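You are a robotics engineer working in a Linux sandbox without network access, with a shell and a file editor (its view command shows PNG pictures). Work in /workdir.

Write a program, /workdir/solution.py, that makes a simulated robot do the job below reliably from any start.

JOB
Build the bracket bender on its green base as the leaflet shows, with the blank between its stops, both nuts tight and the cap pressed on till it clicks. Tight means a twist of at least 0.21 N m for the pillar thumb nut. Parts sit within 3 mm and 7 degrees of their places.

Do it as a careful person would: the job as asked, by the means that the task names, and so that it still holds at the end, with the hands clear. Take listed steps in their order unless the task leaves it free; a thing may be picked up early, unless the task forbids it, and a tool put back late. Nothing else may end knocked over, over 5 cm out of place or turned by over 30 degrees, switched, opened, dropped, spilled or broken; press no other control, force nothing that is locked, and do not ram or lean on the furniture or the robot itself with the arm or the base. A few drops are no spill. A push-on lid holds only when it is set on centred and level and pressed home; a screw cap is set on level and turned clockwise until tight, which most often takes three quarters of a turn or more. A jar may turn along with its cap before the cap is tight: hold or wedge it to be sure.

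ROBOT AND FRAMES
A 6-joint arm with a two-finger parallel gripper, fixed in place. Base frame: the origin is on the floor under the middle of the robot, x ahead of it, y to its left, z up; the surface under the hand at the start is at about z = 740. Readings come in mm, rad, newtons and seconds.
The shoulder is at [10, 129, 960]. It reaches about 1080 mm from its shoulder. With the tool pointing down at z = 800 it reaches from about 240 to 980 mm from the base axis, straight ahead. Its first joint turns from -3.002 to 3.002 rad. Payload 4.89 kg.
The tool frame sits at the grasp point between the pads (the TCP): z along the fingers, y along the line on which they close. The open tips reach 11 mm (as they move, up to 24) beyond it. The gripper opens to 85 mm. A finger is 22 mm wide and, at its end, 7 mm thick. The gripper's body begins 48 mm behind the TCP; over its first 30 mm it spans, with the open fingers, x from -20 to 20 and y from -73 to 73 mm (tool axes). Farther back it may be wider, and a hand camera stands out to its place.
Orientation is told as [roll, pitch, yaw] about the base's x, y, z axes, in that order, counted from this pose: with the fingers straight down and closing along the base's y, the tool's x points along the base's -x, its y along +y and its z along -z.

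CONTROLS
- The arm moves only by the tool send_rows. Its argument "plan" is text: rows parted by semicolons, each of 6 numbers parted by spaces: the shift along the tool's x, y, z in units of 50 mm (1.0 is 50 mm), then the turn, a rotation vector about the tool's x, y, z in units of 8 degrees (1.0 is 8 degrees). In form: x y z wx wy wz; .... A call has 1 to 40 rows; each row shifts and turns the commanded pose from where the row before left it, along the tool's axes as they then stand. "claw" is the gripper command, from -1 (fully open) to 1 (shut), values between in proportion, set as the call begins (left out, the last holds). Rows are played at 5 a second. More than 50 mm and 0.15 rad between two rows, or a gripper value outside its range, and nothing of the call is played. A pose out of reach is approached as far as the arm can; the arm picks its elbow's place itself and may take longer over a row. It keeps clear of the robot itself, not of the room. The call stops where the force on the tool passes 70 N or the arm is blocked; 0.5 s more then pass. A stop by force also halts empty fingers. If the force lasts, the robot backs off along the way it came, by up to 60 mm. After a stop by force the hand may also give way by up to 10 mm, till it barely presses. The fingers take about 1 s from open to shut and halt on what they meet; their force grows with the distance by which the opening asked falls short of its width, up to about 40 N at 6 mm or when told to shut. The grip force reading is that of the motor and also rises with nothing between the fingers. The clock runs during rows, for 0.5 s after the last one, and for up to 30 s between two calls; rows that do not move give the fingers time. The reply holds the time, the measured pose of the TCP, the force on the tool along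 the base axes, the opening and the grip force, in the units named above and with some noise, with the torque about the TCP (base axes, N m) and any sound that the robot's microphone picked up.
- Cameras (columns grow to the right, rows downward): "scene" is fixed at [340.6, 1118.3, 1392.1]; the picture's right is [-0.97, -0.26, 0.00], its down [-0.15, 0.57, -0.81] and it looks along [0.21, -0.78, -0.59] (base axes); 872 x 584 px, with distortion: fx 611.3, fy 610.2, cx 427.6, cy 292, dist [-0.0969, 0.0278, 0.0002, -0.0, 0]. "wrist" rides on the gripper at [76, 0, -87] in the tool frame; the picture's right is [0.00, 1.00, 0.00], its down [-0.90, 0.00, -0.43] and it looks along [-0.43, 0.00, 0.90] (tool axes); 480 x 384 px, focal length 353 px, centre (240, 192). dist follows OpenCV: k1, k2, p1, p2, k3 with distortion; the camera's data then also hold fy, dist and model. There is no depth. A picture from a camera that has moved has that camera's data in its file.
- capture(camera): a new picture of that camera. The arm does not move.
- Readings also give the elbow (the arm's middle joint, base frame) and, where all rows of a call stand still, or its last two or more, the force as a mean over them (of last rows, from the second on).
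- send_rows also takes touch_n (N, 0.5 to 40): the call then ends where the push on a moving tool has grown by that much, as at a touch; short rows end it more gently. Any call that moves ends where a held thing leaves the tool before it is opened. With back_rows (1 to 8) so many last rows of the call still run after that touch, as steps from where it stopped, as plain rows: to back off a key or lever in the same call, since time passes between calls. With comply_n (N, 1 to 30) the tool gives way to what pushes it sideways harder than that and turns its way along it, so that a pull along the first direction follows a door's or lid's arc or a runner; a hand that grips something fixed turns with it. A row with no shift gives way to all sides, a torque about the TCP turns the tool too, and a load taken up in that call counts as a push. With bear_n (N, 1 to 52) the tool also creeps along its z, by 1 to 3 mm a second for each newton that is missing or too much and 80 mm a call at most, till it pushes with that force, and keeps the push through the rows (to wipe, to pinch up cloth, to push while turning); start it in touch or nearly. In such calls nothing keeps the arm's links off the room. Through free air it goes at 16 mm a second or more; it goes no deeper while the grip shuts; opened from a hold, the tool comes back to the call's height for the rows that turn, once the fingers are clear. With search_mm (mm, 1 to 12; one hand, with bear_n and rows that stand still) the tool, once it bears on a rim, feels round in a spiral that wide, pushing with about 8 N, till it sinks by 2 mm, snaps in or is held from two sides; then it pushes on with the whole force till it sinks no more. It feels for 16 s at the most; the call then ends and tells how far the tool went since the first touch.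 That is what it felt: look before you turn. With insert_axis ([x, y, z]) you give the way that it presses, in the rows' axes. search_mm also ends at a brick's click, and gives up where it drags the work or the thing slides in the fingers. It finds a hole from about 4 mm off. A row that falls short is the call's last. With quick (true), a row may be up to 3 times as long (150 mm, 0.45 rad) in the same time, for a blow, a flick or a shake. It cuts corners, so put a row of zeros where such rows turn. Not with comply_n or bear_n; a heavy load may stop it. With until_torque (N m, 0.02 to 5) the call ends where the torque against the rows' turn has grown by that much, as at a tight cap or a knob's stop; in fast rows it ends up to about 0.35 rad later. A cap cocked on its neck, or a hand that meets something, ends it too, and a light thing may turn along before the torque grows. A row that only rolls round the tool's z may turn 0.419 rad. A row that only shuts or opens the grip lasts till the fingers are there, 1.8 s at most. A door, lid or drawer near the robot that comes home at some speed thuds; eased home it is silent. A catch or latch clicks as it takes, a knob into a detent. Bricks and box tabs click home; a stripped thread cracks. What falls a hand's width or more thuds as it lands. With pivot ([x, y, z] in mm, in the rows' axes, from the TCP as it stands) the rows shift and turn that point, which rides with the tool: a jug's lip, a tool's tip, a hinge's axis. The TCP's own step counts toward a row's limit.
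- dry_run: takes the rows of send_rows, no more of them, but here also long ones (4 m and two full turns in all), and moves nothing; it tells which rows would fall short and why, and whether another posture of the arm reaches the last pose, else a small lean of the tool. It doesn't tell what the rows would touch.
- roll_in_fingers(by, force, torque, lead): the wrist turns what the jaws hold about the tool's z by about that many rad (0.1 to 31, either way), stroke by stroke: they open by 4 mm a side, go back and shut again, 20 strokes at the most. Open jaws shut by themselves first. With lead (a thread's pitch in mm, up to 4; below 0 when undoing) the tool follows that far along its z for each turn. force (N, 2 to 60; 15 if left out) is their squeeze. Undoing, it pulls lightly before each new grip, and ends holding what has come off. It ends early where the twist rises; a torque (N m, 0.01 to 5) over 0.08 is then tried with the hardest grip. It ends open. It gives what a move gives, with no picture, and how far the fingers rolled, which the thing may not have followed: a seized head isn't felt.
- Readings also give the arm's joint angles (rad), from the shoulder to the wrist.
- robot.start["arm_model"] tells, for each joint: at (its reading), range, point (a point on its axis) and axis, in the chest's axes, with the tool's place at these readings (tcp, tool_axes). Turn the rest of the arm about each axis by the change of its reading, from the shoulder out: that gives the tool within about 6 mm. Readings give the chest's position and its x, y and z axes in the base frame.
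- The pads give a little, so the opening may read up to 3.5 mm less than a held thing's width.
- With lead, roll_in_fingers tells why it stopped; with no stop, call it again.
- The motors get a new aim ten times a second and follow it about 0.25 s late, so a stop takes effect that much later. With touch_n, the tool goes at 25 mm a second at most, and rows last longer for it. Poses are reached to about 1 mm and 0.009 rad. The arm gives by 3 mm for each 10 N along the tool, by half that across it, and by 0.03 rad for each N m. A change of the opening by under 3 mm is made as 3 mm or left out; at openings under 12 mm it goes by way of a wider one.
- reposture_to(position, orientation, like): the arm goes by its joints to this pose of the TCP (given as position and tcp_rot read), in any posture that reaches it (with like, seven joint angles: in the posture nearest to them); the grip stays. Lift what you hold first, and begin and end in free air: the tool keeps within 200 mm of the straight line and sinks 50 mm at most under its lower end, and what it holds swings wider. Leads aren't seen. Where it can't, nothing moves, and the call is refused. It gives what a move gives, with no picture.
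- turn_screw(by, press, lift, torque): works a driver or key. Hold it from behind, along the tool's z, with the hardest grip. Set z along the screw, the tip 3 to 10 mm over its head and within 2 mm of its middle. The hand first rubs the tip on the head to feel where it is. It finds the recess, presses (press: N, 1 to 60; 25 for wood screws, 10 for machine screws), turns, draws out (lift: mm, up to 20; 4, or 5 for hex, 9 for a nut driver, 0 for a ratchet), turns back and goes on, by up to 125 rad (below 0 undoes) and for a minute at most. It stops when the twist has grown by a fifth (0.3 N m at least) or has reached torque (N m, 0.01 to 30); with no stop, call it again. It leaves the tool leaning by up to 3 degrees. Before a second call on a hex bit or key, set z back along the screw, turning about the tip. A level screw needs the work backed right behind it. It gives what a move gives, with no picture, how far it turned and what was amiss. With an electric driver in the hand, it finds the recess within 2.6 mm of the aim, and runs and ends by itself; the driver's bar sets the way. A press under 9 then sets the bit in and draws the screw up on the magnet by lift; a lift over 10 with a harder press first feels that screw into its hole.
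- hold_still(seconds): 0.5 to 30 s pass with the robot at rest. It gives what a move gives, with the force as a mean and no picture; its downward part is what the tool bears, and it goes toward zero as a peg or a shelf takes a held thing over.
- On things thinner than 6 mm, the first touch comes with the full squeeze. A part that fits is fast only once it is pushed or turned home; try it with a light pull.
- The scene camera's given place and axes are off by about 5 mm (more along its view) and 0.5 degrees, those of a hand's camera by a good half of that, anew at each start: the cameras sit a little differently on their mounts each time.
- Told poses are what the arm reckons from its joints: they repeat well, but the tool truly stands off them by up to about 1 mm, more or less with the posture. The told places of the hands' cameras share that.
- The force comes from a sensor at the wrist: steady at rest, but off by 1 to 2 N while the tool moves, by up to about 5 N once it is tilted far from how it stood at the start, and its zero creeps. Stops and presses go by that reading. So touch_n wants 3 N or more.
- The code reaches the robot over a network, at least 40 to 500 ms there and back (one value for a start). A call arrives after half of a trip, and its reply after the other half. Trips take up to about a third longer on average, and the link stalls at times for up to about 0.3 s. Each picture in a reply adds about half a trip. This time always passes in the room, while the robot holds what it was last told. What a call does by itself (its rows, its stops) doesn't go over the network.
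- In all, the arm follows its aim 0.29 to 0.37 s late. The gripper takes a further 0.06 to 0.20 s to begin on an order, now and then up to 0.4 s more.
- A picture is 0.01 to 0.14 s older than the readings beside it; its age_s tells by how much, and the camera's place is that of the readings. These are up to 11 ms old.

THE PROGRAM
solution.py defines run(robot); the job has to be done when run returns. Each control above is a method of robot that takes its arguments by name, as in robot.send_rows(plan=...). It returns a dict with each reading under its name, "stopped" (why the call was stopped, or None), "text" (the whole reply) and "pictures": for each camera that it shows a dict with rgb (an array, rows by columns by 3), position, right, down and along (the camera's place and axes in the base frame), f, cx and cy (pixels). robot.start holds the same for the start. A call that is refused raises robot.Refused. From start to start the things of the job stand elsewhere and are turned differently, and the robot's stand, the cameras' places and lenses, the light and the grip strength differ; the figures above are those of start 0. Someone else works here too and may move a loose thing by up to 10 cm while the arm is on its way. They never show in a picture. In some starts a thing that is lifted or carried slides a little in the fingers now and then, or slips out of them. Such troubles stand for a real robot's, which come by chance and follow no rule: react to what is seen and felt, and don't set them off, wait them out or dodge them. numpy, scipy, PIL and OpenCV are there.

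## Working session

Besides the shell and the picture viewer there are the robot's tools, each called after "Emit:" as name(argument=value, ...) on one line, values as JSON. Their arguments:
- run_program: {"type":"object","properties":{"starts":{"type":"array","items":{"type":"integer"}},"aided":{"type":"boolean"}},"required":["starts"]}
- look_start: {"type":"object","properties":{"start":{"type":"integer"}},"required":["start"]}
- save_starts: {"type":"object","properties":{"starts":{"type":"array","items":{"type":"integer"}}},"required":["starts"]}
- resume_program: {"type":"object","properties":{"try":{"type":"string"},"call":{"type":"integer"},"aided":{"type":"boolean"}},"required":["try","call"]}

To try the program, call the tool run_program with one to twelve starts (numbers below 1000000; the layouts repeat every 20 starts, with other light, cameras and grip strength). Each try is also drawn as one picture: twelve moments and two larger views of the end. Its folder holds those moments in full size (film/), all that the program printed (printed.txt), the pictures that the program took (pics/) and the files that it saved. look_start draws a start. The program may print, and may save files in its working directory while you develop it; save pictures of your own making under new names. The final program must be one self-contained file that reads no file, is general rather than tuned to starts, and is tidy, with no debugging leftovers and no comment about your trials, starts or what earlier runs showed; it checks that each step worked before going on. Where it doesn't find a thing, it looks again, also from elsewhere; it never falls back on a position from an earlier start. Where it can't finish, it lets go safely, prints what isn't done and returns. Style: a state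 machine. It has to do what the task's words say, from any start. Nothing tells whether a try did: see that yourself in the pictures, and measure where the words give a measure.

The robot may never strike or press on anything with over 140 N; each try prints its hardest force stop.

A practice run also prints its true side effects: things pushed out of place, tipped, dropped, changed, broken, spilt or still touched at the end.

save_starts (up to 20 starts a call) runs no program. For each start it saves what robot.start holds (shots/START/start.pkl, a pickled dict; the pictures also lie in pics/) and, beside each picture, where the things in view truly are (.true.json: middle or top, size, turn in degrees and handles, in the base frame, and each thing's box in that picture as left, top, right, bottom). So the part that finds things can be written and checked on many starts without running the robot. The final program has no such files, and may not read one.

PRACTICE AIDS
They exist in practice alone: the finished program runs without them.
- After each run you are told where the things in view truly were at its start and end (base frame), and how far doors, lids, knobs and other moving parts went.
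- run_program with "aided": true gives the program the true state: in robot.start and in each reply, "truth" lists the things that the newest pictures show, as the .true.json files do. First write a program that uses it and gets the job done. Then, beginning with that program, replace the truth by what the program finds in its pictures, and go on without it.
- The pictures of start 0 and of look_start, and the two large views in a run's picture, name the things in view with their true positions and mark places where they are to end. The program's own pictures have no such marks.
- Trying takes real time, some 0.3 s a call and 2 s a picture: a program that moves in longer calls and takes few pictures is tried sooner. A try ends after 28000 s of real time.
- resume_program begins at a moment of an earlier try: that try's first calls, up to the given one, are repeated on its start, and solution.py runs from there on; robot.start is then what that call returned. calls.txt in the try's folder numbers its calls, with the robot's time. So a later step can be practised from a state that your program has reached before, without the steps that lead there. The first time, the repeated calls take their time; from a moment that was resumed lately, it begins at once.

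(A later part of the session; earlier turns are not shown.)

```bash
cd /workdir; cat src/60_bench.py
```

```text
# ---------------------------------------------------------------- the bench

@functools.cache
def hand_points(width):
    """Points on the hand in the tool frame, and the room that each of them is to be given."""
    points = np.vstack([carry(pose, FINGER.hull) for pose in finger_poses(width)] + [PALM.hull])
    back = tip_reach(width) - points[:, 2]
    cell = np.select([back < 25, back < 70], [2.5, 6.0], 11.0)[:, None]
    kept = np.unique(np.c_[np.round(points / cell), cell], axis=0, return_index=True)[1]
    return points[kept], np.clip(0.06 * (back[kept] - 15), 0, 8)


class Bench:
    """What stands on the table, as far as the cameras have shown it, and how the hand gets about in it."""

    def __init__(self, arm):
        self.arm, self.correction, self.table = arm, np.eye(4), TABLE_Z
        self.base, self.leaflet, self.boards, self.loose, self.built = None, None, [], [], []
        self.load = None  # the part in the hand, with its pose in the tool frame

    def things(self, *without):
        every = [self.base, self.leaflet, *self.boards, *self.loose, *self.built]
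        return [thing for thing in every if thing is not None and thing not in without]

    def homes(self, *boards):
        """The parts where the boards offer them."""
        return [kind.at(board.pose @ shift(*home)) for board in boards or self.boards for kind, *home in HOMES[board.kind]]

    def stack(self):
        """The base and all that is built on it, as one thing."""
        return Thing(Stack([self.base, *self.built]), self.base.pose)

    def move_base(self, pose):
        change = pose @ inverse(self.base.pose)
        for thing in [self.base, *self.built]:
            thing.pose = change @ thing.pose

    def carried(self):
        """The part in the hand, where it is now."""
        return self.load.at(self.arm.pose @ self.load.pose)

    def backward(self):
        """The level heading that leads from the robot's side of the base to the leaflet's."""
        x, y, _ = self.base.middle - self.arm.shoulder
        along = self.boards[0].middle - self.boards[1].middle
        return np.arctan2(y, x) + wrap(np.arctan2(along[0], -along[1]) - np.arctan2(y, x), np.pi)

    def allows(self, tool):
        """Whether the arm reaches this pose with its wrist clear of the things and of the room round them."""
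        if not self.arm.reaches(tool):
            return False
        corners = self.arm.posture(tool)[3]
        spanned = np.vstack([self.arm.shoulder, *(thing.hull[::7] for thing in self.things())])
        outline = cv2.convexHull(np.float32(spanned[:, :2]))
        return (corners[:, 2].min() > self.table + 130
                and all(cv2.pointPolygonTest(outline, (x, y), True) > -150 for x, y, _ in corners)
                and (self.leaflet is None or self.leaflet.distance(corners).min() > 80))

    def room(self, tool, width, *without):
        """The least gap between the hand and the things, counted up to 10 mm."""
        points, wanted = hand_points(round(width))
        points = carry(tool, points)
        gap = min(10.0, (points[:, 2] - self.table - wanted).min())
        for thing in self.things(*without):
            if thing.near(tool[:3, 3], 230):
                local = carry(inverse(thing.pose), points)
                close = ((local > thing.shape.low - 25) & (local < thing.shape.high + 25)).all(1)
                if close.any():
                    gap = min(gap, (thing.shape.distance(local[close]) - wanted[close]).min()
                              - (6 if thing.kind is LEAFLET else 0))
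        return gap

    def stations(self, start, goal, width):
        """The two poses over a start and a goal between which the hand and its load pass over everything."""
        hanging = 30 if self.load is None else 30 + self.load.shape.size
        for height in self.table + 18 + PILLAR_TOP + 15 + hanging * (1 if self.load is None else 0.9) + np.arange(0, 260, 40):
            ends = [shift(z=max(0, height - pose[2, 3])) @ pose for pose in (start, goal)]
            if all(self.room(pose, width) > 4 for pose in self.arm.between(*ends)):
                break
        return ends

    def travel(self, goal, width=None):
        """Takes the tool to a pose over the top of the things; the fingers take a new opening on the way."""
        start, end = self.stations(self.arm.aim, goal, max(self.arm.width, width or 0))
        if width is not None and start[2, 3] > self.arm.aim[2, 3] + 5:
            self.arm.go(start, exact=False)
        self.arm.go(start, end, goal, width=width)

    def picture(self, camera="wrist"):
        picture = self.arm.robot.capture(camera=camera)["pictures"][camera]
        self.arm.aim = self.arm.pose
        return View(picture, self.arm.pose, self.arm.width, self.correction if camera == "wrist" else np.eye(4))

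    def look(self, point, distance, yaw=None, swing=(0, 0)):
        """A picture of a point from about this far; the hand leans or turns more where it has to."""
        outward = unit(np.append((point - self.arm.shoulder)[:2], 0))
        yaws = ([] if yaw is None else [yaw]) + [np.arctan2(outward[1], outward[0])]
        for further, extra, yaw in itertools.product((0, 40, 80, 140, 220), (0, 0.25, 0.5, 0.75, -0.3), yaws):
            tool = turn(*np.cross(outward, UP) * extra) @ turn(*swing) @ turn(z=yaw) @ DOWN
            tool = shift(*point - carry(tool, EYE + (distance + further) * GAZE)) @ tool
            if self.allows(tool) and self.room(tool, 85) > 9 and self.room(shift(z=-15) @ tool, 85) > 0:
                self.travel(tool, width=None if self.load else 85)
                break
        else: log("  no place to look from", point)  # dev
        return self.picture()

    def look_round(self, point):
        """Close pictures of a point from two sides."""
        return [self.look(point, 185, self.backward() + side) for side in (-0.9, 0.9)]

    def seek_base(self):
        """Finds the base again, with all that is built on it."""
        view = self.look(self.base.middle, 400, self.backward())
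        view.screens += [self.carried()] if self.load else []
        stack = self.stack()
        turns = [stack.at(shift(*-stack.middle[:2]) @ nudged(stack.pose, np.r_[0, 0, 0, 0, 0, yaw], stack.middle))
                 for yaw in spread(-0.6, 0.6, 0.05)]
        seeds = [stack, *itertools.islice(Relief([view], stack.middle, 260, 2.0).peaks(turns), 3)]
        best = max((fit(slide(seed, [view], (5, 5, 0, 0, 0, 0.04)), [view], slack=SLIDING) for seed in seeds),
                   key=lambda guess: support(guess, [view]))
        log("  seek base", support(best, [view]), dp(stack.pose, best.pose))  # dev
        keep("seek", view, self.things())  # dev
        if support(best, [view]) < 0.42:
            raise Trouble("the base is not in sight")
        self.move_base(best.pose)

    def seek_board(self, board, kinds):
        """Finds a board, of one of these kinds, near where it is thought to be; tells whether it did."""
        view = self.look(board.pose[:3, 3], 440)
        seeds = patches(DIE_BOARD, [view], board.middle, 260, 1)
        score, seen = best_board(seeds[0], view, kinds) if seeds else (0, None)
        log("  board", ps(seen) if seen else None, score)  # dev
        if score > 0.5:
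            board.shape, board.pose, board.kind = seen.shape, seen.pose, seen.kind
        return score > 0.5

    def may_rest(self, part):
        """Whether a part could be there: on something, and neither in nor under anything."""
        near = [thing for thing in self.things() if thing.near(part.middle, part.shape.size + 20)]
        under = part.hull - 3 * UP
        over = np.append(part.middle[:2], part.hull[:, 2].max()) + np.outer(np.arange(20), UP)
        return (part.sunk_in(near) < 0.12
                and all(thing.distance(over).min() > 0 for thing in near if thing in self.loose)
                and (under[:, 2].min() < self.table or any(thing.distance(under).min() < 1 for thing in near)))

    def accept(self, guesses, missing, views, least):
        """Takes the best of some (part, verdict) pairs for the missing kinds as loose parts."""
        for part, score in sorted(guesses, key=lambda guess: -guess[1]):
            wanted = least - (0.12 if part.shape.size > LARGE else 0)
            if (score > wanted and part.kind in missing and self.may_rest(part)
                    and verdict(part, views, self.things(), True) > wanted):
                if score < 0.7:
                    part = polish(part, [view for view in views if view.covers(part.middle, 0)], self.things())
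                log("  found", ps(part), score)  # dev
                self.loose.append(part)
                missing.remove(part.kind)
                for view in views:
                    view.explain([part], self.things())

    def search(self, missing, expected, views, centre, radius, least):
        """Looks in these pictures for parts of the missing kinds, first where they are expected, then all round.

        Parts with a verdict over the least become loose parts. Returns the doubtful ones, the likeliest first.
        """
        views = [view for view in views if view.covers(centre, radius)]
        for view in views:
            view.explain(self.things(), self.things())
        guesses = [settle(part, views, self.things(), True) for part in expected if part.kind in missing]
        self.accept(guesses, missing, views, least)
        floors = [0, BOARD_TOP] + ([-BASE.shape.low[2]] if self.base.near(centre, 100) else [])
        for step, rolls in ((1.0, 2), (1.7, 6)):
            relief = Relief(views, centre, radius, step)
            for kind, floor in itertools.product(dict.fromkeys(missing), floors):
                for slant in kind.rests if step == 1 or kind.shape.size > 15 else ():
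                    peaks = relief.peaks(resting(kind, slant, self.table + floor, step, rolls))
                    likely = (part for part in peaks if self.may_rest(part) and has_colour(part, views))
                    guesses += [settle(part, views, self.things(), True) for part in itertools.islice(likely, 3)]
            self.accept(guesses, missing, views, least)
        log("  doubtful", [(round(float(s), 2), ps(g)) for g, s in sorted(guesses, key=lambda p: -p[1]) if g.kind in missing and self.may_rest(g)][:4]) if missing else 0  # dev
        return [part for part, score in sorted(guesses, key=lambda guess: -guess[1])
                if score > 0.25 and verdict(part, views, self.things(), True) > 0.25]

    def scan(self, centre, needed, expected=(), twist=0.0):
        """Takes pictures round a place to find the needed parts, with a closer look at doubtful ones."""
        yaw = self.backward() + twist
        frame = shift(*centre[:2], self.table + 10) @ turn(z=yaw)
        views = [self.look(carry(frame, [x, y, 0]), 290, yaw)
                 for x, y in ((-130, -75), (-40, -75), (50, -75), (50, 75), (-40, 75), (-130, 75))]
        expected = list(expected)
        for board in self.boards:
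            if apart(board.pose, frame) < 150:
                level = board.at(shift(*board.pose[:2, 3], self.table) @ turn(z=heading(board.pose)))
                board.pose = fit(slide(level, views, (8, 8, 0, 0, 0, 0.03), self.loose), views, self.loose).pose
                log("  board", ps(board), support(board, views, self.loose))  # dev
                if support(board, views, self.loose) < 0.25 and self.seek_board(board, [board.kind]):
                    board.pose = fit(slide(board, views, (5, 5, 0, 0, 0, 0.02), self.loose), views, self.loose).pose
                expected += self.homes(board)
        for part in list(self.loose):
            if apart(part.pose, frame) < 150 and settle(part, views, self.things(part))[1] < 0.3:
                log("  gone", ps(part))  # dev
                self.loose.remove(part)
        [keep("scan", v, self.things()) for v in views]  # dev
        missing = list((collections.Counter(needed) - collections.Counter(p.kind for p in self.loose)).elements())
        visited = []
        for part in self.search(missing, expected, views, frame[:3, 3], 240, 0.56):
            if (part.kind in missing and len(visited) < 2 + 2 * len(missing) and self.may_rest(part)
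                    and all(apart(part.pose, pose) > 20 for pose in visited)):
                visited.append(part.pose)
                close = self.look_round(part.middle)
                log(" close look at", ps(part))  # dev
                [keep("close", v, self.things() + [part]) for v in close]  # dev
                self.search(missing, [part], close, part.middle, 60, 0.5)
```

```bash
cd /workdir; cat src/80_build.py
```

```text
# ---------------------------------------------------------------- the job

TWIST, PITCH = 0.3, 1.25  # of the thumb nuts


def clicked(sounds):
    return "click" in sounds or "snap" in sounds


class Builder:
    """The state machine. Each state does one thing, checks it and returns the next state."""

    def __init__(self, robot):
        self.robot, self.arm = robot, Arm(robot)
        self.bench = Bench(self.arm)
        self.planner = Planner(self.bench)
        self.todo, self.troubles, self.hunts = list(STEPS), 0, 0
        self.part = self.grip = self.load = self.slant = self.landing = None
        self.ready, self.studied, self.taken = False, [], False

    @property
    def step(self):
        return self.todo[0]

    def run(self, state):
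        while state:
            log("%s t=%.0f cpu=%.0f call=%d" % (state.__name__.upper(), self.arm.reply["time_s"], time.process_time(), LOG["calls"]), *([self.step.kind.name, self.step.x] if self.todo else []))  # dev
            snapshot(self, state)  # dev
            try:
                state = state()
            except (Trouble, self.robot.Refused) as trouble:
                print(f"{state.__name__}: {trouble}"[:110])
                log("TROUBLE", trouble)  # dev
                self.troubles += 1
                state = None if state == self.give_up else self.recover if self.troubles < 9 else self.give_up
            except Exception as e:  # dev
                log(traceback.format_exc())  # dev
                print("CRASH", repr(e)[:80])  # dev
                return  # dev

    # Getting to know the bench

    def find_base(self):
        bench = self.bench
        if self.troubles:
            self.arm.go(turn(z=0.4 * (-1) ** self.troubles) @ hand_down(420, 0, TABLE_Z + 420))
        views = [bench.picture("scene"), bench.picture()]
        seeds = patches(BASE, views, (500, 150), 750, 1)
        bench.boards = patches(DIE_BOARD, views, seeds[0].middle, 520, 2) if seeds else []
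        if len(bench.boards) < 2:
            raise Trouble("the base and the two boards are not in sight")
        bench.base = seeds[0]
        view = bench.look(bench.base.pose[:3, 3], 440)
        for seed in patches(BASE, [view], bench.base.middle, 250, 1):
            bench.base = fit(slide(seed, [view], (16, 16, 0, 0, 0, 0.08)), [view], slack=(20, 20, 5, 0.02, 0.02, 0.5))
        if support(bench.base, [view]) < 0.4:
            raise Trouble("the green patch is not the base")
        return self.find_boards

    def find_boards(self):
        kinds = [DIE_BOARD, PUNCH_BOARD]
        for board in self.bench.boards:
            if not self.bench.seek_board(board, kinds):
                raise Trouble("a patch of wood is not one of the boards")
            kinds.remove(board.kind)
        return self.find_leaflet

    def find_leaflet(self):
        bench, back = self.bench, self.bench.backward()
        ahead = np.array([np.cos(back), np.sin(back), 0])
        bench.leaflet = next(laid(LEAFLET, LEAFLET.rests[0], bench.table + 2, [0]))
        upright = bench.leaflet.pose
        bench.leaflet.pose = shift(*bench.base.middle[:2] + 220 * ahead[:2]) @ turn(z=back) @ upright
        view = bench.look(bench.leaflet.middle, 480, back, 0.25 * np.cross(ahead, UP)[:2])
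        view.explain(bench.things(bench.leaflet), [])
        choices = [LEAFLET.at(turn(z=back + yaw) @ upright) for yaw in spread(-0.3, 0.3, 0.03)]
        for seed in itertools.islice(Relief([view], bench.leaflet.middle, 400, 3.5).peaks(choices), 1):
            leaflet = fit(slide(seed, [view], (10, 10, 0, 0, 0, 0.04)), [view])
            log("  leaflet", ps(leaflet), support(leaflet, [view]), apart(leaflet.pose, bench.leaflet.pose))  # dev
            if support(leaflet, [view]) > 0.3 and apart(leaflet.pose, bench.leaflet.pose) < 120:
                bench.leaflet = leaflet
        return self.adjust_camera

    def adjust_camera(self):
        bench, back = self.bench, self.bench.backward()
        ahead, left = turn(z=back)[:2, :2].T
        views = [bench.look(bench.base.pose[:3, 3], distance, back + yaw, swing) for distance, yaw, swing in (
            (240, 0, (0, 0)), (240, 1.4, (0, 0)), (240, -1.4, (0, 0)), (240, 0, 0.4 * ahead), (240, 0, -0.4 * ahead),
            (240, 0, 0.35 * left), (340, 0, (0, 0)))]
        found = calibrate(views, bench.base)
        offset = found and pads_offset(views)
        if offset is None:
            raise Trouble("the base and the fingers are not clear in the pictures")
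        bench.correction, bench.base = found
        self.arm.offset, self.arm.aim = self.arm.offset @ offset, self.arm.aim @ offset
        bench.table = bench.base.pose[2, 3] + BASE.shape.low[2]
        log("  base", ps(bench.base), bench.table)  # dev
        return self.find_parts

    def find_parts(self):
        for board in self.bench.boards:
            self.bench.scan(board.middle, [home[0] for home in HOMES[board.kind]])
        self.ready, self.troubles = True, 0
        return self.choose

    def hunt(self):
        """Looks for parts whose places are not known: where one was last, then all over the bench."""
        bench = self.bench
        home = next(board for board in bench.boards if any(entry[0] is self.step.kind for entry in HOMES[board.kind]))
        front = bench.base.middle - 220 * turn(z=bench.backward())[:3, 0]
        places = [home.middle, bench.base.middle, front, *(board.middle for board in bench.boards if board is not home)]
        places = ([] if self.part is None else [self.part.middle]) + places
        rounds, number = divmod(self.hunts, len(places))
        if rounds > 1:
            return self.give_up
        self.hunts += 1
        bench.scan(places[number], [step.kind for step in self.todo], twist=0.8 * rounds)
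        return self.choose

    # One part

    def choose(self):
        """Picks the part for the next step, and a grip on it."""
        if not self.todo:
            return self.finish
        parts = [part for part in self.bench.loose if part.kind is self.step.kind]
        if not parts or self.hunts < 2 and len(parts) < sum(step.kind is self.step.kind for step in self.todo):
            return self.hunt
        for self.part in sorted(parts, key=lambda part: (round(lean(part.pose)), apart(part.pose, self.bench.base.pose))):
            if self.part not in self.studied and (self.troubles or lean(self.part.pose) > 0.02):
                return self.study
            plan = self.planner.plan(self.part, self.step)
            if plan:
                self.grip, self.load, self.slant = plan
                return self.aim
        self.bench.loose.remove(self.part)
        raise Trouble(f"there is no room to grip the {self.part.kind.name}")

    def study(self):
        """Takes a close look at a part that lies or leans."""
        bench, part = self.bench, self.part
        views, others = bench.look_round(part.middle), bench.things(part)
        seen = polish(settle(part, views, others)[0], views, others)
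        log("  study", ps(seen), verdict(seen, views, others))  # dev
        [keep("study", v, others + [seen]) for v in views]  # dev
        if verdict(seen, views, others) < 0.35:
            bench.loose.remove(part)
            raise Trouble(f"the {part.kind.name} is not where it was")
        part.pose = seen.pose
        self.studied.append(part)
        return self.choose

    def aim(self):
        """Looks at the part from just over its grip, and moves the grip to where the part really is."""
        bench, part, grip = self.bench, self.part, self.grip
        bench.travel(grip.tool @ shift(z=-60), width=min(85, grip.opening + 30))
        view, others = bench.picture(), bench.things(part)
        seen = fit(part, [view], others, slack=(5, 5, 0.05, 0.001, 0.001, 0.2), reaches=(6, 4, 2.5, 1.5, 1.2))
        score = verdict(seen, [view], others)
        log("  aim", ps(seen), score, dp(part.pose, seen.pose))  # dev
        keep("aim", view, others + [seen])  # dev
        if score < 0.35:
            bench.loose.remove(part)
            raise Trouble(f"the {part.kind.name} is not where it was")
        change = seen.pose @ inverse(part.pose)
        self.grip, part.pose = grip._replace(tool=change @ grip.tool), seen.pose
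        return self.take

    def take(self):
        arm, bench, part, (tool, width, opening, _) = self.arm, self.bench, self.part, self.grip
        arm.go(tool @ shift(z=-min(55, 8 + 2 * part.shape.size)), width=opening)
        bench.loose.remove(part)
        growth = tip_reach(width) - tip_reach(opening)
        scant = part.hull[:, 2].max() - carry(tool, [0, 0, tip_reach(width)])[2] < 2
        if arm.creep(tool @ shift(z=(growth + 3) * scant), 6, 2.5, tool[:3, 2]):
            log("  floor", dp(tool, arm.pose))  # dev
            if (inverse(tool) @ arm.pose)[2, 3] < -2.5:
                raise Trouble(f"the fingers met something beside the {part.kind.name}")
            arm.play([arm.aim @ shift(z=-growth - 3.4), arm.aim @ shift(z=-growth - 0.4)])
        elif scant:
            arm.play([tool])
        log("  at", dp(tool, arm.pose), arm.width)  # dev
        x, _, z = (inverse(arm.pose) @ tool)[:3, 3]
        arm.set_width(0)
        log("  shut", arm.width, arm.reply["grip_force"], arm.reply["ft_force"])  # dev
        if not self.well_gripped():
            raise Trouble(f"the fingers did not shut on the {part.kind.name}")
        bench.load, self.taken = self.load.at(shift(x, 0, z) @ self.load.pose), True
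        if arm.creep(shift(z=21) @ arm.aim, 25, 3):
            raise Trouble(f"the {part.kind.name} does not come up")
        log("  lifted", arm.width, arm.reply["ft_force"], arm.reply["ft_torque"])  # dev
        return self.bring if self.slant is None else self.park

    def holding(self):
        return self.bench.load is not None and self.arm.width > 1

    def well_gripped(self):
        return -4 < self.arm.width - self.grip.width < 1.5

    def see_load(self, view):
        """Checks in a picture that the part is in the hand, and how it has slid or swung there."""
        bench, held, axes = self.bench, self.bench.carried(), view.tool[:3, :3]
        if not self.holding():
            raise Trouble(f"the {held.kind.name} has left the fingers")
        large = held.shape.size > LARGE
        sunk = slide(held.at(shift(z=-5) @ held.pose), [view], (0, 0, 6, 0, 0, 0))
        swung = slide(held, [view], (5, 0, 8, 0, 0.12 if large else 0.25, 0), axes=axes)
        tight, loose = (0.3, 0.1, 0.3, 0.002, 0.002, 0.002), (2, 0.3, 2, 0.002, 0.1, 0.004)
        tried = [(fit(guess, [view], slack=slack, axes=axes), doubt / (4 if large else 1))
                 for guess, slack, doubt in ((held, tight, 0), (sunk, tight, 0.06), (swung, loose, 0.16))]
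        best = max(tried, key=lambda pair: support(pair[0], [view]) - pair[1])[0]
        for t, _ in tried: log("  load", "*" if t is best else " ", support(t, [view]), (t.middle - held.middle) @ axes, np.degrees(rotvec(inverse(view.tool) @ t.pose @ inverse(held.pose) @ view.tool)), self.arm.width)  # dev
        keep("load", view, bench.things() + [held])  # dev
        bench.load = held.at(inverse(view.tool) @ best.pose)

    def see_base(self, views, part):
        """Fits the base with all that is built on it, then the part that guides the present one, to close pictures."""
        bench = self.bench
        stack, others = bench.stack(), bench.things(bench.base, *bench.built) + [part]
        slack = (0.7, 0.7, 0.05, 0.0003, 0.0003, 0.004)
        near, far = (fit(guess, views, others, slack, (2.5, 2, 1.5, 1.2))
                     for guess in (stack, slide(stack, views, (8, 8, 0, 0, 0, 0.05), others)))
        score, seen = max((support(near, views, others), near), (support(far, views, others) - 0.15, far),
                          key=lambda pair: pair[0])
        log("  stack", support(near, views, others), dp(stack.pose, near.pose), "far", support(far, views, others), dp(stack.pose, far.pose))  # dev
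        if score < 0.4:
            raise Trouble("the base is not where it was")
        bench.move_base(seen.pose)
        for guide in (thing for thing in bench.built if thing.kind is self.step.on):
            others = bench.things(guide) + [part]
            seen = fit(guide, views, others, slack)
            log("  guide", guide.kind.name, support(seen, views, others), dp(guide.pose, seen.pose))  # dev
            if support(seen, views, others) > 0.12:
                guide.pose = seen.pose

    def put_down(self):
        """Sets the part down on free table and lets go of it."""
        arm, bench = self.arm, self.bench
        for looked in (False, True):
            landing = self.planner.parking(bench.load, arm.width, [self.slant or 0.0, *bench.load.kind.rests])
            if landing is None:
                raise Trouble("there is no free table")
            tool, rest = landing[0], bench.load.at(landing[0] @ bench.load.pose)
            bench.travel(shift(z=25) @ tool) if arm.miss(tool) > 60 else arm.go(shift(z=25) @ tool)
            if not looked:
                self.see_load(bench.picture())
        touched = arm.creep(shift(z=-3) @ tool, 4)
        log("  parked", touched, (arm.pose - tool)[:3, 3], arm.reply["ft_force"])  # dev
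        arm.set_width(min(85, arm.width + 16))
        self.part, bench.load, self.taken = rest, None, False
        bench.loose.append(rest)
        arm.go(arm.aim @ shift(z=-50), exact=False)

    def park(self):
        """Puts the part where it can be gripped better."""
        self.put_down()
        return self.choose

    def bring(self):
        """Takes the part over its place and looks at both."""
        bench, step = self.bench, self.step
        landing = self.planner.fitting(bench.load, self.grip.width, step)
        if landing is None:
            return self.park
        tool, short = landing
        bench.travel(shift(z=step.entry - step.z + 15) @ tool)
        view = bench.picture()
        self.see_load(view)
        if not self.well_gripped():
            return self.park
        self.see_base([view], bench.carried())
        place = min(self.planner.places(step), key=lambda pose: abs(pose - tool @ bench.load.pose)[:3, :3].sum())
        landing = self.planner.landing(bench.load, self.grip.width, [place], self.planner.spare(step))
        if landing is None:
            raise Trouble(f"the {step.kind.name} has slid too far in the fingers")
        self.part, self.landing = bench.load.at(place), landing
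        return self.insert

    def insert(self):
        arm, step, (tool, short) = self.arm, self.step, self.landing
        depth = step.entry - step.z
        arm.heard = ""
        arm.go(shift(z=depth + 13) @ tool)
        touched = arm.creep(shift(z=depth + 3) @ tool, 6, 2.5)
        log("  start", touched, dp(arm.aim, arm.pose))  # dev
        if not touched:
            arm.aim = arm.pose
            touched = arm.creep(shift(z=short or -2.5) @ tool, 8)
        log("  bottom", touched, (arm.pose - tool)[:3, 3], short, arm.reply["ft_force"])  # dev
        if touched and self.holding() and (arm.pose - tool)[2, 3] > {CAP: 8.5, NUT: 11}.get(step.kind, short + 2.5):
            arm.bear(11, search_mm=4)
            log("  SEARCH", (arm.pose - tool)[:3, 3])  # dev
        if not self.holding() or (arm.pose - tool)[2, 3] > depth - 3:
            raise Trouble(f"the {step.kind.name} does not go in")
        if step.kind is NUT and not touched:
            raise Trouble("the nut has missed its thread")
        return self.screw if step.kind is NUT else self.release

    def screw(self):
        """Runs the nut down its thread till the twist rises."""
        arm, rolled = self.arm, 0.0
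        self.bench.load = None
        while rolled < 70:
            stopped = arm.call("roll_in_fingers", by=20, force=15, torque=TWIST, lead=PITCH)
            rolled += max(arm.reply["fingers rolled"], 1)
            log("  roll", arm.pose[:3, 3], arm.width, rolled, stopped, arm.reply["strokes"])  # dev
            if stopped and "twist" in stopped:
                return self.try_nut
            if stopped:
                break
        raise Trouble("the nut does not run tight")

    def try_nut(self):
        """Measures the twist that the nut holds against a slow turn."""
        arm = self.arm
        arm.set_width(0)
        start, before = arm.aim, arm.reply["ft_torque"][2]
        stopped = arm.play([start @ turn(z=0.012 * k) for k in range(1, 41)], until_torque=0.25)
        log("  try", stopped, arm.width, before, arm.reply["ft_torque"], dp(start, arm.pose))  # dev
        arm.call("hold_still", seconds=1)  # dev
        log("  still", arm.reply["ft_torque"], arm.reply["ft_force"], dp(start, arm.pose))  # dev
        arm.set_width(self.grip.width + 10)
        if not stopped:
            return self.screw
        arm.go(shift(z=45) @ arm.aim, exact=False)
        return self.check

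    def press(self):
        """Pushes the cap home with the shut finger tips."""
        arm = self.arm
        top = carry(self.planner.places(self.step)[0], [0, 0, CAP.height + tip_reach(0)])
        top = hand_down(*top, heading(arm.aim @ DOWN))
        arm.go(shift(z=25) @ top, width=0)
        touched = arm.creep(shift(z=-3) @ top, 6)
        log("  cap top", touched, (arm.pose - top)[:3, 3])  # dev
        for force in (15, 25, 35):
            if touched and not clicked(arm.heard):
                arm.bear(force, 2)
                log("  cap pressed", force, arm.heard, (arm.pose - top)[:3, 3])  # dev
        arm.go(shift(z=30) @ top, exact=False)
        if not clicked(arm.heard):
            raise Trouble("the cap did not click")
        return self.check

    def release(self):
        self.arm.set_width(self.grip.width + 7)
        self.bench.load = None
        self.arm.go(self.arm.aim @ shift(z=-45), exact=False)
        return self.press if self.step.kind is CAP else self.check

    def judge(self, views):
        """The step's part as the pictures show it, in its place or stuck above it, and whether it is in its place."""
        bench, others = self.bench, self.bench.things()
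        part = self.step.kind.at(min(self.planner.places(self.step),
                                     key=lambda pose: abs(pose - self.part.pose)[:3, :3].sum()))
        play = 1.0 if part.kind in (PLATE, BLANK) else 0.3
        seated = fit(part, views, others, slack=(play, play, 0.3, 0.002, 0.002, 0.02))
        raised = slide(part.at(shift(z=22) @ part.pose), views, (0, 0, 22, 0, 0, 0), others)
        raised = fit(raised, views, others, slack=(play, play, 3, 0.05, 0.05, 0.02))
        low, high = (verdict(guess, views, others) for guess in (seated, raised))
        log("  check", low, dp(part.pose, seated.pose), "raised", high, dp(part.pose, raised.pose))  # dev
        [keep("check", v, others + [seated]) for v in views]  # dev
        if high > max(0.4, low + 0.05) and raised.middle[2] - part.middle[2] > 3:
            return raised, False
        return (part.at(shift(*(seated.middle - part.middle)[:2]) @ part.pose), True) if low > 0.35 else (None, False)

    def check(self):
        """Looks whether the part sits in its place, and from two sides if the first picture leaves a doubt."""
        arm, bench = self.arm, self.bench
        tool, width = shift(z=15) @ arm.aim, min(85, self.grip.width + 40)
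        arm.go(tool, width=width if bench.room(tool, width) > 3 else None)
        views = [bench.picture()]
        self.see_base(views, self.part)
        part, seated = self.judge(views)
        if not seated:
            views = bench.look_round(self.part.middle)
            self.see_base(views, self.part)
            part, seated = self.judge(views)
        if not seated:
            raise Trouble(f"the {self.step.kind.name} is not in its place")
        return self.tick_off(part)

    def tick_off(self, part):
        self.bench.built.append(part)
        self.todo.pop(0)
        self.part, self.taken, self.troubles, self.hunts = None, False, 0, 0
        return self.choose

    # Trouble and the end

    def recover(self):
        """Gets the hand clear after a step that did not work; a part that it still holds gets another try."""
        arm, bench = self.arm, self.bench
        self.studied = []
        if not self.ready:
            return self.find_base
        if self.holding() and not arm.creep(shift(z=self.clearance()) @ arm.aim, 20, 4) and self.holding():
            bench.seek_base()
            return self.bring if self.slant is None and self.troubles % 3 else self.park
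        if bench.load is not None:
            self.part, bench.load = bench.carried(), None
        self.clear_hand()
        self.hunts = 0
        return self.review if self.taken else self.choose

    def clearance(self):
        """How far the hand has to rise for a part in it to come off the pillars."""
        return max(5, self.bench.base.hull[:, 2].max() + 10 - self.bench.carried().hull[:, 2].min())

    def clear_hand(self):
        arm = self.arm
        if arm.width > 1 and arm.reply["grip_force"] > 5:
            arm.set_width(min(85, arm.width + 7))
        arm.go(arm.aim @ shift(z=-np.clip(self.bench.table + 200 - arm.aim[2, 3], 5, 45)), exact=False)

    def review(self):
        """Looks whether the base has been moved, and whether a part that was let go is in its place after all."""
        bench, step = self.bench, self.step
        bench.seek_base()
        part, seated = self.judge(bench.look_round(carry(self.planner.places(step)[0], step.kind.shape.middle)))
        if part is not None and step.kind in (NUT, CAP) and (inverse(bench.base.pose) @ part.pose)[2, 3] < step.z + 10:
            self.part = part
            return self.press if step.kind is CAP else self.regrip
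        if seated:
            return self.tick_off(part)
        if part is not None:
            bench.loose.append(part)
        self.taken = False
        return self.choose

    def regrip(self):
        """Sets the open fingers round a nut that is on its thread."""
        for self.grip, _ in self.planner.grips(self.part, 0)[:1]:
            self.bench.travel(shift(z=35) @ self.grip.tool, width=self.grip.opening)
            if not self.arm.creep(self.grip.tool, 6, 2.5):
                return self.screw
        raise Trouble("the fingers do not get round the nut")

    def give_up(self):
        """Tells what is left to do and lets go safely."""
        print("Not done:", ", ".join(step.kind.name for step in self.todo))
        if self.holding():
            self.put_down()
        self.clear_hand()

    def finish(self):
        self.arm.go(shift(z=80) @ self.arm.aim, exact=False)
        print("The bender is built: both nuts are tight and the cap has clicked.")


def run(robot):
    resumed = restore(robot)  # dev
    if resumed: return resumed[0].run(resumed[1])  # dev
    builder = Builder(robot)
    builder.run(builder.find_base)
```

```bash
cd /workdir; cat src/30_view.py src/40_find.py
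```

```text
# ---------------------------------------------------------------- pictures

def camera_pose(picture):
    pose = shift(*picture["position"])
    u, _, vt = np.linalg.svd(np.array([picture["right"], picture["down"], picture["along"]], float).T)
    pose[:3, :3] = u @ vt
    return pose


class View:
    """A picture, with the pose of its camera and the fingers that stand in its way."""

    def __init__(self, picture, tool, width, correction=np.eye(4)):
        self.lens = np.array([[picture["f"], 0, picture["cx"] - 0.5],
                              [0, picture.get("fy", picture["f"]), picture["cy"] - 0.5], [0, 0, 1]])
        self.rgb = np.ascontiguousarray(picture["rgb"])
        if picture.get("dist") is not None:
            self.rgb = cv2.undistort(self.rgb, self.lens, np.array(picture["dist"]))
        self.told = camera_pose(picture)
        self.pose, self.tool = self.told @ correction, tool
        self.screens = [Thing(FINGER, self.tool @ pose) for pose in finger_poses(width)]
        self.size, self.mask = self.rgb.shape[1::-1], np.full(self.rgb.shape[:2], 255, np.uint8)

    @property
    def eye(self):
        return self.pose[:3, 3]

    def project(self, points):
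        local = (points - self.eye) @ self.pose[:3, :3] @ self.lens.T
        return local[..., :2] / np.maximum(local[..., 2:], 1.0)

    def covers(self, point, radius):
        """Whether some of the ground within this radius of a point may be in the picture."""
        margin = radius * self.lens[0, 0] / np.linalg.norm(point - self.eye)
        return (abs(self.project(point) - self.lens[:2, 2]) < self.lens[:2, 2] + 0.5 * margin).all()

    def shows(self, points, others=()):
        """Which of the points lie in the picture with nothing in front of them."""
        pixels = self.project(points)
        seen = ((pixels >= 2) & (pixels <= np.array(self.size) - 3)).all(-1)
        if not seen.any():
            return seen
        middle = points[seen].mean(0)
        size = np.linalg.norm(points[seen] - middle, axis=1).max()
        ray = self.eye - middle
        for other in itertools.chain(self.screens, others):
            offset = other.middle - middle
            off_ray = np.linalg.norm(offset - ray * np.clip(offset @ ray / (ray @ ray), 0, 1))
            if off_ray < size + other.shape.size and seen.any():
                back = inverse(other.pose)
                seen[seen] = ~other.shape.hides(carry(back, points[seen]), carry(back, self.eye))
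        return seen

    def sample(self, image, pixels):
        pixels = np.float32(pixels).reshape(len(pixels), -1, 2)
        return cv2.remap(image, pixels, None, cv2.INTER_LINEAR, borderMode=cv2.BORDER_REPLICATE)

    def laid_flat(self, image, corner, step, count, z, border=cv2.BORDER_CONSTANT):
        """An image of this view, laid on a square of the level plane at height z."""
        plane = self.lens @ self.pose[:3, :3].T @ np.c_[np.eye(3)[:, :2] * step, [*corner, z] - self.eye]
        return cv2.warpPerspective(image, plane, (count, count), flags=cv2.INTER_LINEAR | cv2.WARP_INVERSE_MAP,
                                   borderMode=border)

    def edges_of(self, thing, others=()):
        """The middles of the visible edge strokes of a thing, and their halves in the picture."""
        points, halves = thing.shape.edges(carry(inverse(thing.pose), self.eye))
        points, halves = carry(thing.pose, points), halves @ thing.pose[:3, :3].T
        seen = self.shows(points, others)
        return points[seen], self.project((points + halves)[seen]) - self.project(points[seen])

    def slopes(self, points, normals, reach):
        """Offsets along each point's normal (px, in halves), and how steeply the colour changes there."""
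        offsets = np.arange(-np.ceil(reach) - 1.25, np.ceil(reach) + 1.3, 0.5)
        pixels = self.project(points)[:, None] + offsets[:, None] * normals[:, None]
        along = 0.7 * across(normals)[:, None]
        colour = sum(self.sample(self.rgb, pixels + k * along).astype(np.float32) for k in (-1, 0, 1))
        colour = np.log(colour / 3 + 30)
        return offsets[:-3] + 0.75, np.linalg.norm(colour[:, 3:] - colour[:, :-3], axis=2)

    def find_edges(self, points, normals, reach):
        """How far along each normal the picture's edge lies (px), and how strong it is."""
        offsets, slope = self.slopes(points, normals, reach)
        before, here, after = slope[:, :-2], slope[:, 1:-1], slope[:, 2:]
        peak = (here > before) & (here >= after)
        where = offsets[1:-1] + 0.25 * (before - after) / np.minimum(before - 2 * here + after, -1e-6) * peak
        merit = peak * here / (here + 0.15) * np.exp(-(where / reach) ** 2) * (abs(where) <= reach)
        rows, best = np.arange(len(points)), merit.argmax(1)
        return where[rows, best], here[rows, best] * (merit[rows, best] > 0)

    def levers(self, points, normals, about):
        """How each edge point moves along its normal (px) per shift and per turn about a point."""
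        here = self.project(points)
        pull = np.stack([((self.project(points + 0.05 * e) - here) * normals).sum(1) for e in np.eye(3)], 1) / 0.05
        return np.hstack([pull, np.cross(points - about, pull)])

    def blot(self, thing, rim):
        """Masks the pixels that a thing made of prisms covers."""
        for solid in thing.shape.solids:
            corners = carry(thing.pose, np.vstack([solid.foot, solid.top]))
            outline = cv2.convexHull(np.int32(self.project(corners).clip(-9e3, 9e3)))
            cv2.fillConvexPoly(self.mask, outline, 0)
            cv2.polylines(self.mask, [outline], True, 0, rim)

    def explain(self, things, known):
        """Masks the pixels that the fingers, the edges of these things and the faces of large ones account for."""
        for finger in self.screens:
            self.blot(finger, 9)
        for thing in things:
            points, halves = self.edges_of(thing, [other for other in known if other is not thing])
            strokes = self.project(points)[:, None] + halves[:, None] * [[-1], [1]]
            cv2.polylines(self.mask, list(np.int32(strokes * 16)), False, 0, 3, shift=4)
            if thing.kind in (LEAFLET, DIE, BLANK, PLATE):
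                self.blot(thing, 9 if thing.kind is LEAFLET else 1)


def across(vectors):
    return unit(vectors[:, ::-1] * [1, -1])


# ---------------------------------------------------------------- finding things

RESTING = (20, 20, 0.7, 0.004, 0.004, 0.5)
LEANING = (9, 9, 9, 0.3, 0.3, 0.3)
SLIDING = (5, 5, 0.05, 0.0003, 0.0003, 0.2)


def slide(thing, views, spans, others=(), axes=np.eye(3)):
    """The thing at the best of a grid of shifts along and turns about the axes, each within its span."""
    frame = np.kron(np.eye(2), axes)
    steps = np.array(list(itertools.product(*(np.linspace(-s, s, 17 if s else 1) for s in spans)))) @ frame.T
    total = np.zeros(len(steps))
    for view in views:
        points, halves = view.edges_of(thing, others)
        points, normals = points[::1 + len(points) // 200], across(halves)[::1 + len(points) // 200]
        if len(points) > 3:
            moves = np.float32(view.levers(points, normals, thing.middle) @ steps.T)
            reach = min(abs(moves).max(), 60) + 1
            offsets, slope = view.slopes(points, normals, reach)
            merit = cv2.dilate(slope / (slope + 0.15), np.ones((1, 1 + 2 * int(reach / 8))))
            merit -= merit.mean(1, keepdims=True)
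            columns = np.clip(np.rint((moves - offsets[0]) * 2).astype(int), 0, len(offsets) - 1)
            total += np.take_along_axis(merit, columns, 1).sum(0)
    return thing.at(nudged(thing.pose, steps[total.argmax()], thing.middle)) if total.any() else thing


def fit(thing, views, others=(), slack=RESTING, reaches=(4, 2.5, 1.5, 1.2), axes=np.eye(3)):
    """The thing, shifted and turned till its edges lie on those in the pictures.

    slack: how freely it may shift along and turn about the axes.
    """
    frame = np.kron(np.eye(2), axes)
    stiffness, moved = frame @ np.diag(np.array(slack) ** -2.0) @ frame.T, np.zeros(6)
    for reach in reaches:
        normal, pull = stiffness.copy(), -stiffness @ moved
        for view in views:
            points, halves = view.edges_of(thing, others)
            if len(points) > 3:
                miss, strength = view.find_edges(points, across(halves), reach)
                weight = strength ** 2 / (strength ** 2 + 0.08 ** 2) / (1 + (miss / (0.25 + reach / 4)) ** 2)
                levers = view.levers(points, across(halves), thing.middle)
                normal += levers.T @ (levers * weight[:, None])
                pull += levers.T @ (miss * weight)
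        step = np.linalg.solve(normal, pull)
        thing, moved = thing.at(nudged(thing.pose, step, thing.middle)), moved + step
    return thing


def support(thing, views, others=(), fresh=False):
    """The share of a thing's visible edges that the pictures confirm; if fresh, with edges of nothing else."""
    hits, count = 0.0, 0.0
    for view in views:
        points, halves = view.edges_of(thing, others)
        if len(points):
            miss, strength = view.find_edges(points, across(halves), 1.6)
            counts = view.sample(view.mask, view.project(points))[:, 0] / 255 if fresh else np.ones(len(points))
            hits += counts @ (strength ** 2 / (strength ** 2 + 0.06 ** 2) * np.exp(-(miss / 1.1) ** 2))
            count += 0.75 * counts.sum() + 0.25 * len(view.edges_of(thing)[0] if fresh else points)
    return hits / max(count, thing.shape.enough)


def has_colour(thing, views, others=()):
    """Whether the pictures show the thing's own colour on it, or on its top, which mirrors nothing but the light."""
    skin = carry(thing.pose, thing.shape.skin)
    for points in (skin, skin[thing.distance(skin + UP) > 0.7]):
        points, samples = points[::1 + len(points) // 100], []
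        for view in views:
            seen = points[view.shows(points, [thing, *others])]
            if len(seen):
                samples.extend(np.log(view.sample(view.rgb, view.project(seen))[:, 0] + 8.0))
        if samples and thing.kind.colour in colour_names(*np.median([rgb - rgb[1] for rgb in samples], 0)[::2]):
            return True
    return False


def colour_names(red, blue):
    """What a colour may be called, given the logarithms of its red and blue over its green."""
    if red > 0.45:
        return ["red"]
    if red > 0 and -blue - 1.5 * red > 0.16:
        return ["brass"]
    return [name for name, most in (("steel", 0.6), ("dark", 0.3)) if red > -0.2 and red - blue < most]


def verdict(part, views, others, fresh=False):
    """How well the pictures bear a part out, from 0 to 1."""
    return support(part, views, others, fresh) if has_colour(part, views, others) else 0.0


def trued(part):
    """The part, set exactly upright or level if it nearly is."""
    slant = lean(part.pose)
    error = round(slant / (np.pi / 2)) * np.pi / 2 - slant
    axis = unit(np.cross(UP, part.pose[:3, 2]))
    return part.at(nudged(part.pose, np.r_[0, 0, 0, axis * error], part.middle)) if abs(error) < 0.03 else part


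def settle(part, views, others, fresh=False):
    """A part fitted to the pictures, level or else leaning on something, and the verdict on it."""
    views = [view for view in views if view.covers(part.middle, part.shape.size)]
    part = fit(part, views, others, reaches=(3, 2, 1.5, 1.2))
    score = verdict(part, views, others, fresh)
    span = min(7, 0.25 * part.shape.size)
    for slack in (RESTING, LEANING)[:len(views)]:
        if 0.15 < score < 0.6:
            if slack is RESTING:
                other = fit(slide(part, views, (span, span, 0, 0, 0, 0.15), others), views, others)
            else:
                other = fit(part, views, others, slack, np.geomspace(1.4 * span, 1.2, 8))
            if verdict(other, views, others, fresh) > score + (0.04 if slack is RESTING else 0.08):
                part, score = other, verdict(other, views, others, fresh)
    return trued(part), score


def polish(part, views, others):
    """The part, or a clearly better fit of it from starts that lean a little to each side."""
    slant = min(0.25, 4.5 / part.shape.size)
    starts = [part.at(nudged(part.pose, slant * np.array([0, 0, 0, x, y, 0]), part.middle))
              for x, y in ((0, 0), (1, 0), (-1, 0), (0, 1), (0, -1))]
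    tried = [fit(start, views, others, (3, 3, 3, 0.2, 0.2, 0.2), (4, 3, 2, 1.5, 1.2)) for start in starts]
    best = max(tried, key=lambda guess: support(guess, views, others))
    log("  polish", ps(part), support(part, views, others), "->", ps(best), support(best, views, others))  # dev
    return trued(best) if support(best, views, others) > support(part, views, others) + 0.06 else part


class Relief:
    """The unexplained edges of some pictures, laid on level planes round a place."""

    def __init__(self, views, centre, radius, step):
        self.views, self.step = views, step
        self.corner, self.count = np.array(centre[:2]) - radius, int(2 * radius / step)
        self.layers = {}

    def layer(self, level):
        """The mean edge direction at a level, as the cosine and the sine of twice its angle."""
        if level not in self.layers:
            total, weight = np.zeros((2, self.count, self.count), np.float32), 0.4
            for view in self.views:
                square = self.corner, self.step, self.count, level * 3 * self.step
                fresh = view.laid_flat(view.mask, *square) / np.float32(255)
                if fresh.any():
                    flat = cv2.log(np.float32(view.laid_flat(view.rgb, *square, cv2.BORDER_REPLICATE)) + 30)
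                    dx, dy = cv2.Sobel(flat, -1, 1, 0, scale=0.25), cv2.Sobel(flat, -1, 0, 1, scale=0.25)
                    cos, sin = (cv2.transform(v, np.ones((1, 3))) for v in (dy * dy - dx * dx, -2 * dx * dy))
                    total += np.array([cos, sin]) * (fresh / (cv2.magnitude(cos, sin) + 0.1 ** 2))
                    weight = weight + fresh
            self.layers[level] = [cv2.GaussianBlur(part / weight, (0, 0), 0.7) for part in total]
        return self.layers[level]

    def scores(self, thing):
        """How well the thing, which stands at the origin, would match at each place."""
        points, halves = thing.shape.edges(carry(inverse(thing.pose), [0.0, 0.0, 1e5]))
        points, halves = carry(thing.pose, points), halves @ thing.pose[:3, :3].T
        length = np.cumsum(np.linalg.norm(halves[:, :2], axis=1))
        level = np.searchsorted(length, spread(0, length[-1], max(length[-1] / 70, self.step)))
        total = np.zeros((self.count, self.count), np.float32)
        for (x, y, z), (tx, ty, _) in zip(points[level] / self.step, halves[level]):
            x, y, angle = round(x), round(y), 2 * np.arctan2(ty, tx)
            source = np.s_[max(y, 0):self.count + min(y, 0), max(x, 0):self.count + min(x, 0)]
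            target = total[max(-y, 0):self.count + min(-y, 0), max(-x, 0):self.count + min(-x, 0)]
            for part, share in zip(self.layer(round(z / 3)), (np.cos(angle), np.sin(angle))):
                cv2.scaleAdd(part[source], share / len(level), target, target)
        return total

    def peaks(self, things):
        """The places that suit one of these things, which stand at the origin; the best first."""
        best, which = np.zeros((self.count, self.count), np.float32), np.zeros((self.count, self.count), int)
        for number, thing in enumerate(things):
            scores = self.scores(thing)
            which[scores > best] = number
            best = np.maximum(best, scores)
        rows, columns = np.nonzero((best > 0.1) & (best == cv2.dilate(best, np.ones((7, 7)))))
        for index in np.argsort(-best[rows, columns])[:25]:
            thing = things[which[rows[index], columns[index]]]
            yield thing.at(shift(*self.corner + self.step * np.array([columns[index], rows[index]])) @ thing.pose)


def laid(kind, slant, floor, rolls):
    """The thing over the origin, resting on a floor at this lean, after each of these turns about its axis."""
    for roll in rolls:
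        thing = kind.at(turn(y=slant) @ turn(z=roll))
        x, y, _ = thing.middle
        yield thing.at(shift(-x, -y, floor - thing.hull[:, 2].min()) @ thing.pose)


def resting(kind, slant, floor, step, rolls):
    """The thing over the origin in each way that it can rest at this lean on this floor."""
    flat = abs(np.sin(slant)) < 0.1
    yaws = spread(0, kind.period if flat else 2 * np.pi, min(0.27, 3.2 * step / kind.shape.size))
    rolls = np.arange(rolls) * np.pi / rolls if kind.period and not flat else [0.0]
    return [thing.at(turn(z=yaw) @ thing.pose) for thing in laid(kind, slant, floor, rolls) for yaw in yaws]


def patches(kind, views, centre, radius, count):
    """The places where a patch of the base's green or of a board's wood colour has that thing's outline."""
    step, z = 5.0, TABLE_Z - kind.shape.low[2]
    corner, size = np.array(centre[:2]) - radius, int(2 * radius / step)
    coloured = np.zeros((size, size), np.float32)
    for view in views:
        logs = np.log(np.float32(view.rgb) + 8)
        logs -= logs[..., 1:2]
        red, _, blue = cv2.split(logs - np.median(logs[::4, ::4], (0, 1)))
        tone = np.minimum(-red / 0.1, -blue / 0.04) if kind is BASE else np.minimum((red - blue) / 0.15, 20 * red + 2)
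        coloured = np.maximum(coloured, view.laid_flat(np.clip(tone - 1, 0, 1), corner, step, size, z))
    coloured = cv2.morphologyEx(coloured, cv2.MORPH_CLOSE, cv2.getStructuringElement(cv2.MORPH_ELLIPSE, (15, 15)))
    x, y = np.meshgrid(*[step * np.arange(-40, 41)] * 2)
    yaws, scores = spread(0, np.pi, 0.06), []
    for yaw in yaws:
        far = kind.shape.solids[0].distance(carry(turn(z=-yaw), np.stack([x, y, 0 * x], -1)))
        inside, rim = far <= 0, (far > 0) & (far < 25)
        scores.append(cv2.filter2D(coloured, -1, np.float32(inside / inside.sum() - rim / rim.sum()),
                                   borderType=cv2.BORDER_CONSTANT))
    best, found = np.max(scores, 0), []
    while len(found) < count and best.max() > 0.3:
        row, column = np.unravel_index(best.argmax(), best.shape)
        yaw = yaws[np.argmax([score[row, column] for score in scores])]
        found.append(kind.at(shift(*(corner + step * np.array([column, row])), z) @ turn(z=yaw)))
        cv2.circle(best, (int(column), int(row)), int(230 / step), 0, -1)
    return found


def calibrate(views, base):
    """The error in the camera's told pose and the base's true pose, from views of the base; or None."""
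    seen = []
    for view in views:
        guess = fit(slide(base, [view], (10, 10, 0, 0, 0, 0.03)), [view], slack=(20, 20, 20, 0.05, 0.05, 0.1))
        if support(guess, [view]) > 0.45:
            points = view.edges_of(guess)[0][::3]
            seen.append((view, carry(inverse(guess.pose), points), view.project(points)))
    if len(seen) < len(views) - 2:
        return None

    def unpack(x):
        return shift(*x[:3]) @ turn(*x[3:6]), nudged(base.pose, x[6:], base.pose[:3, 3])

    def misses(x):
        correction, pose = unpack(x)
        found = [x / [3, 3, 3, 0.008, 0.008, 0.008, 20, 20, 3, 0.002, 0.002, 0.1]]
        for view, points, pixels in seen:
            view.pose = view.told @ correction
            found.append(0.3 * (view.project(carry(pose, points)) - pixels).ravel())
        return np.concatenate(found)

    result = least_squares(misses, np.zeros(12), loss="soft_l1", x_scale="jac")
    log("cal rms", np.sqrt(np.mean(result.fun[12:] ** 2)) / 0.3, result.x[:3], np.degrees(result.x[3:6]), len(seen))  # dev
    correction, pose = unpack(result.x)
    for view in views:
        view.pose = view.told @ correction
    return correction, base.at(pose)


def pads_offset(views):
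    """Where the open fingers stand in the told tool frame, from pictures of them before various things; or None."""
    view = copy.copy(views[0])
    view.rgb, view.screens = np.uint8(np.mean([each.rgb for each in views], 0)), []
    axes = view.tool[:3, :3]
    pads = slide(Thing(OPEN_PADS, view.tool), [view], (4, 4, 4, 0, 0, 0), axes=axes)
    pads = fit(pads, [view], slack=(5, 5, 5, 1e-4, 1e-4, 0.005), reaches=(3, 2, 1.5, 1.2), axes=axes)
    log("  pads", dp(view.tool, pads.pose), support(pads, [view]))  # dev
    return inverse(view.tool) @ pads.pose if support(pads, [view]) > 0.45 else None


def best_board(seed, view, kinds):
    """The board that a patch of wood most likely is, judged by its own edges and by those of its largest part."""
    tried = []
    for kind, quarter in itertools.product(kinds, range(4)):
        guess = kind.at(seed.pose @ turn(z=quarter * np.pi / 2))
        guess = fit(slide(guess, [view], (20, 20, 0, 0, 0, 0.08)), [view], reaches=(3, 2, 1.5))
        part = HOMES[kind][0][0].at(guess.pose @ shift(*HOMES[kind][0][1:]))
        tried.append((support(guess, [view], [part]) + 0.7 * support(part, [view], [guess]), guess))
    return max(tried, key=lambda pair: pair[0])
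```

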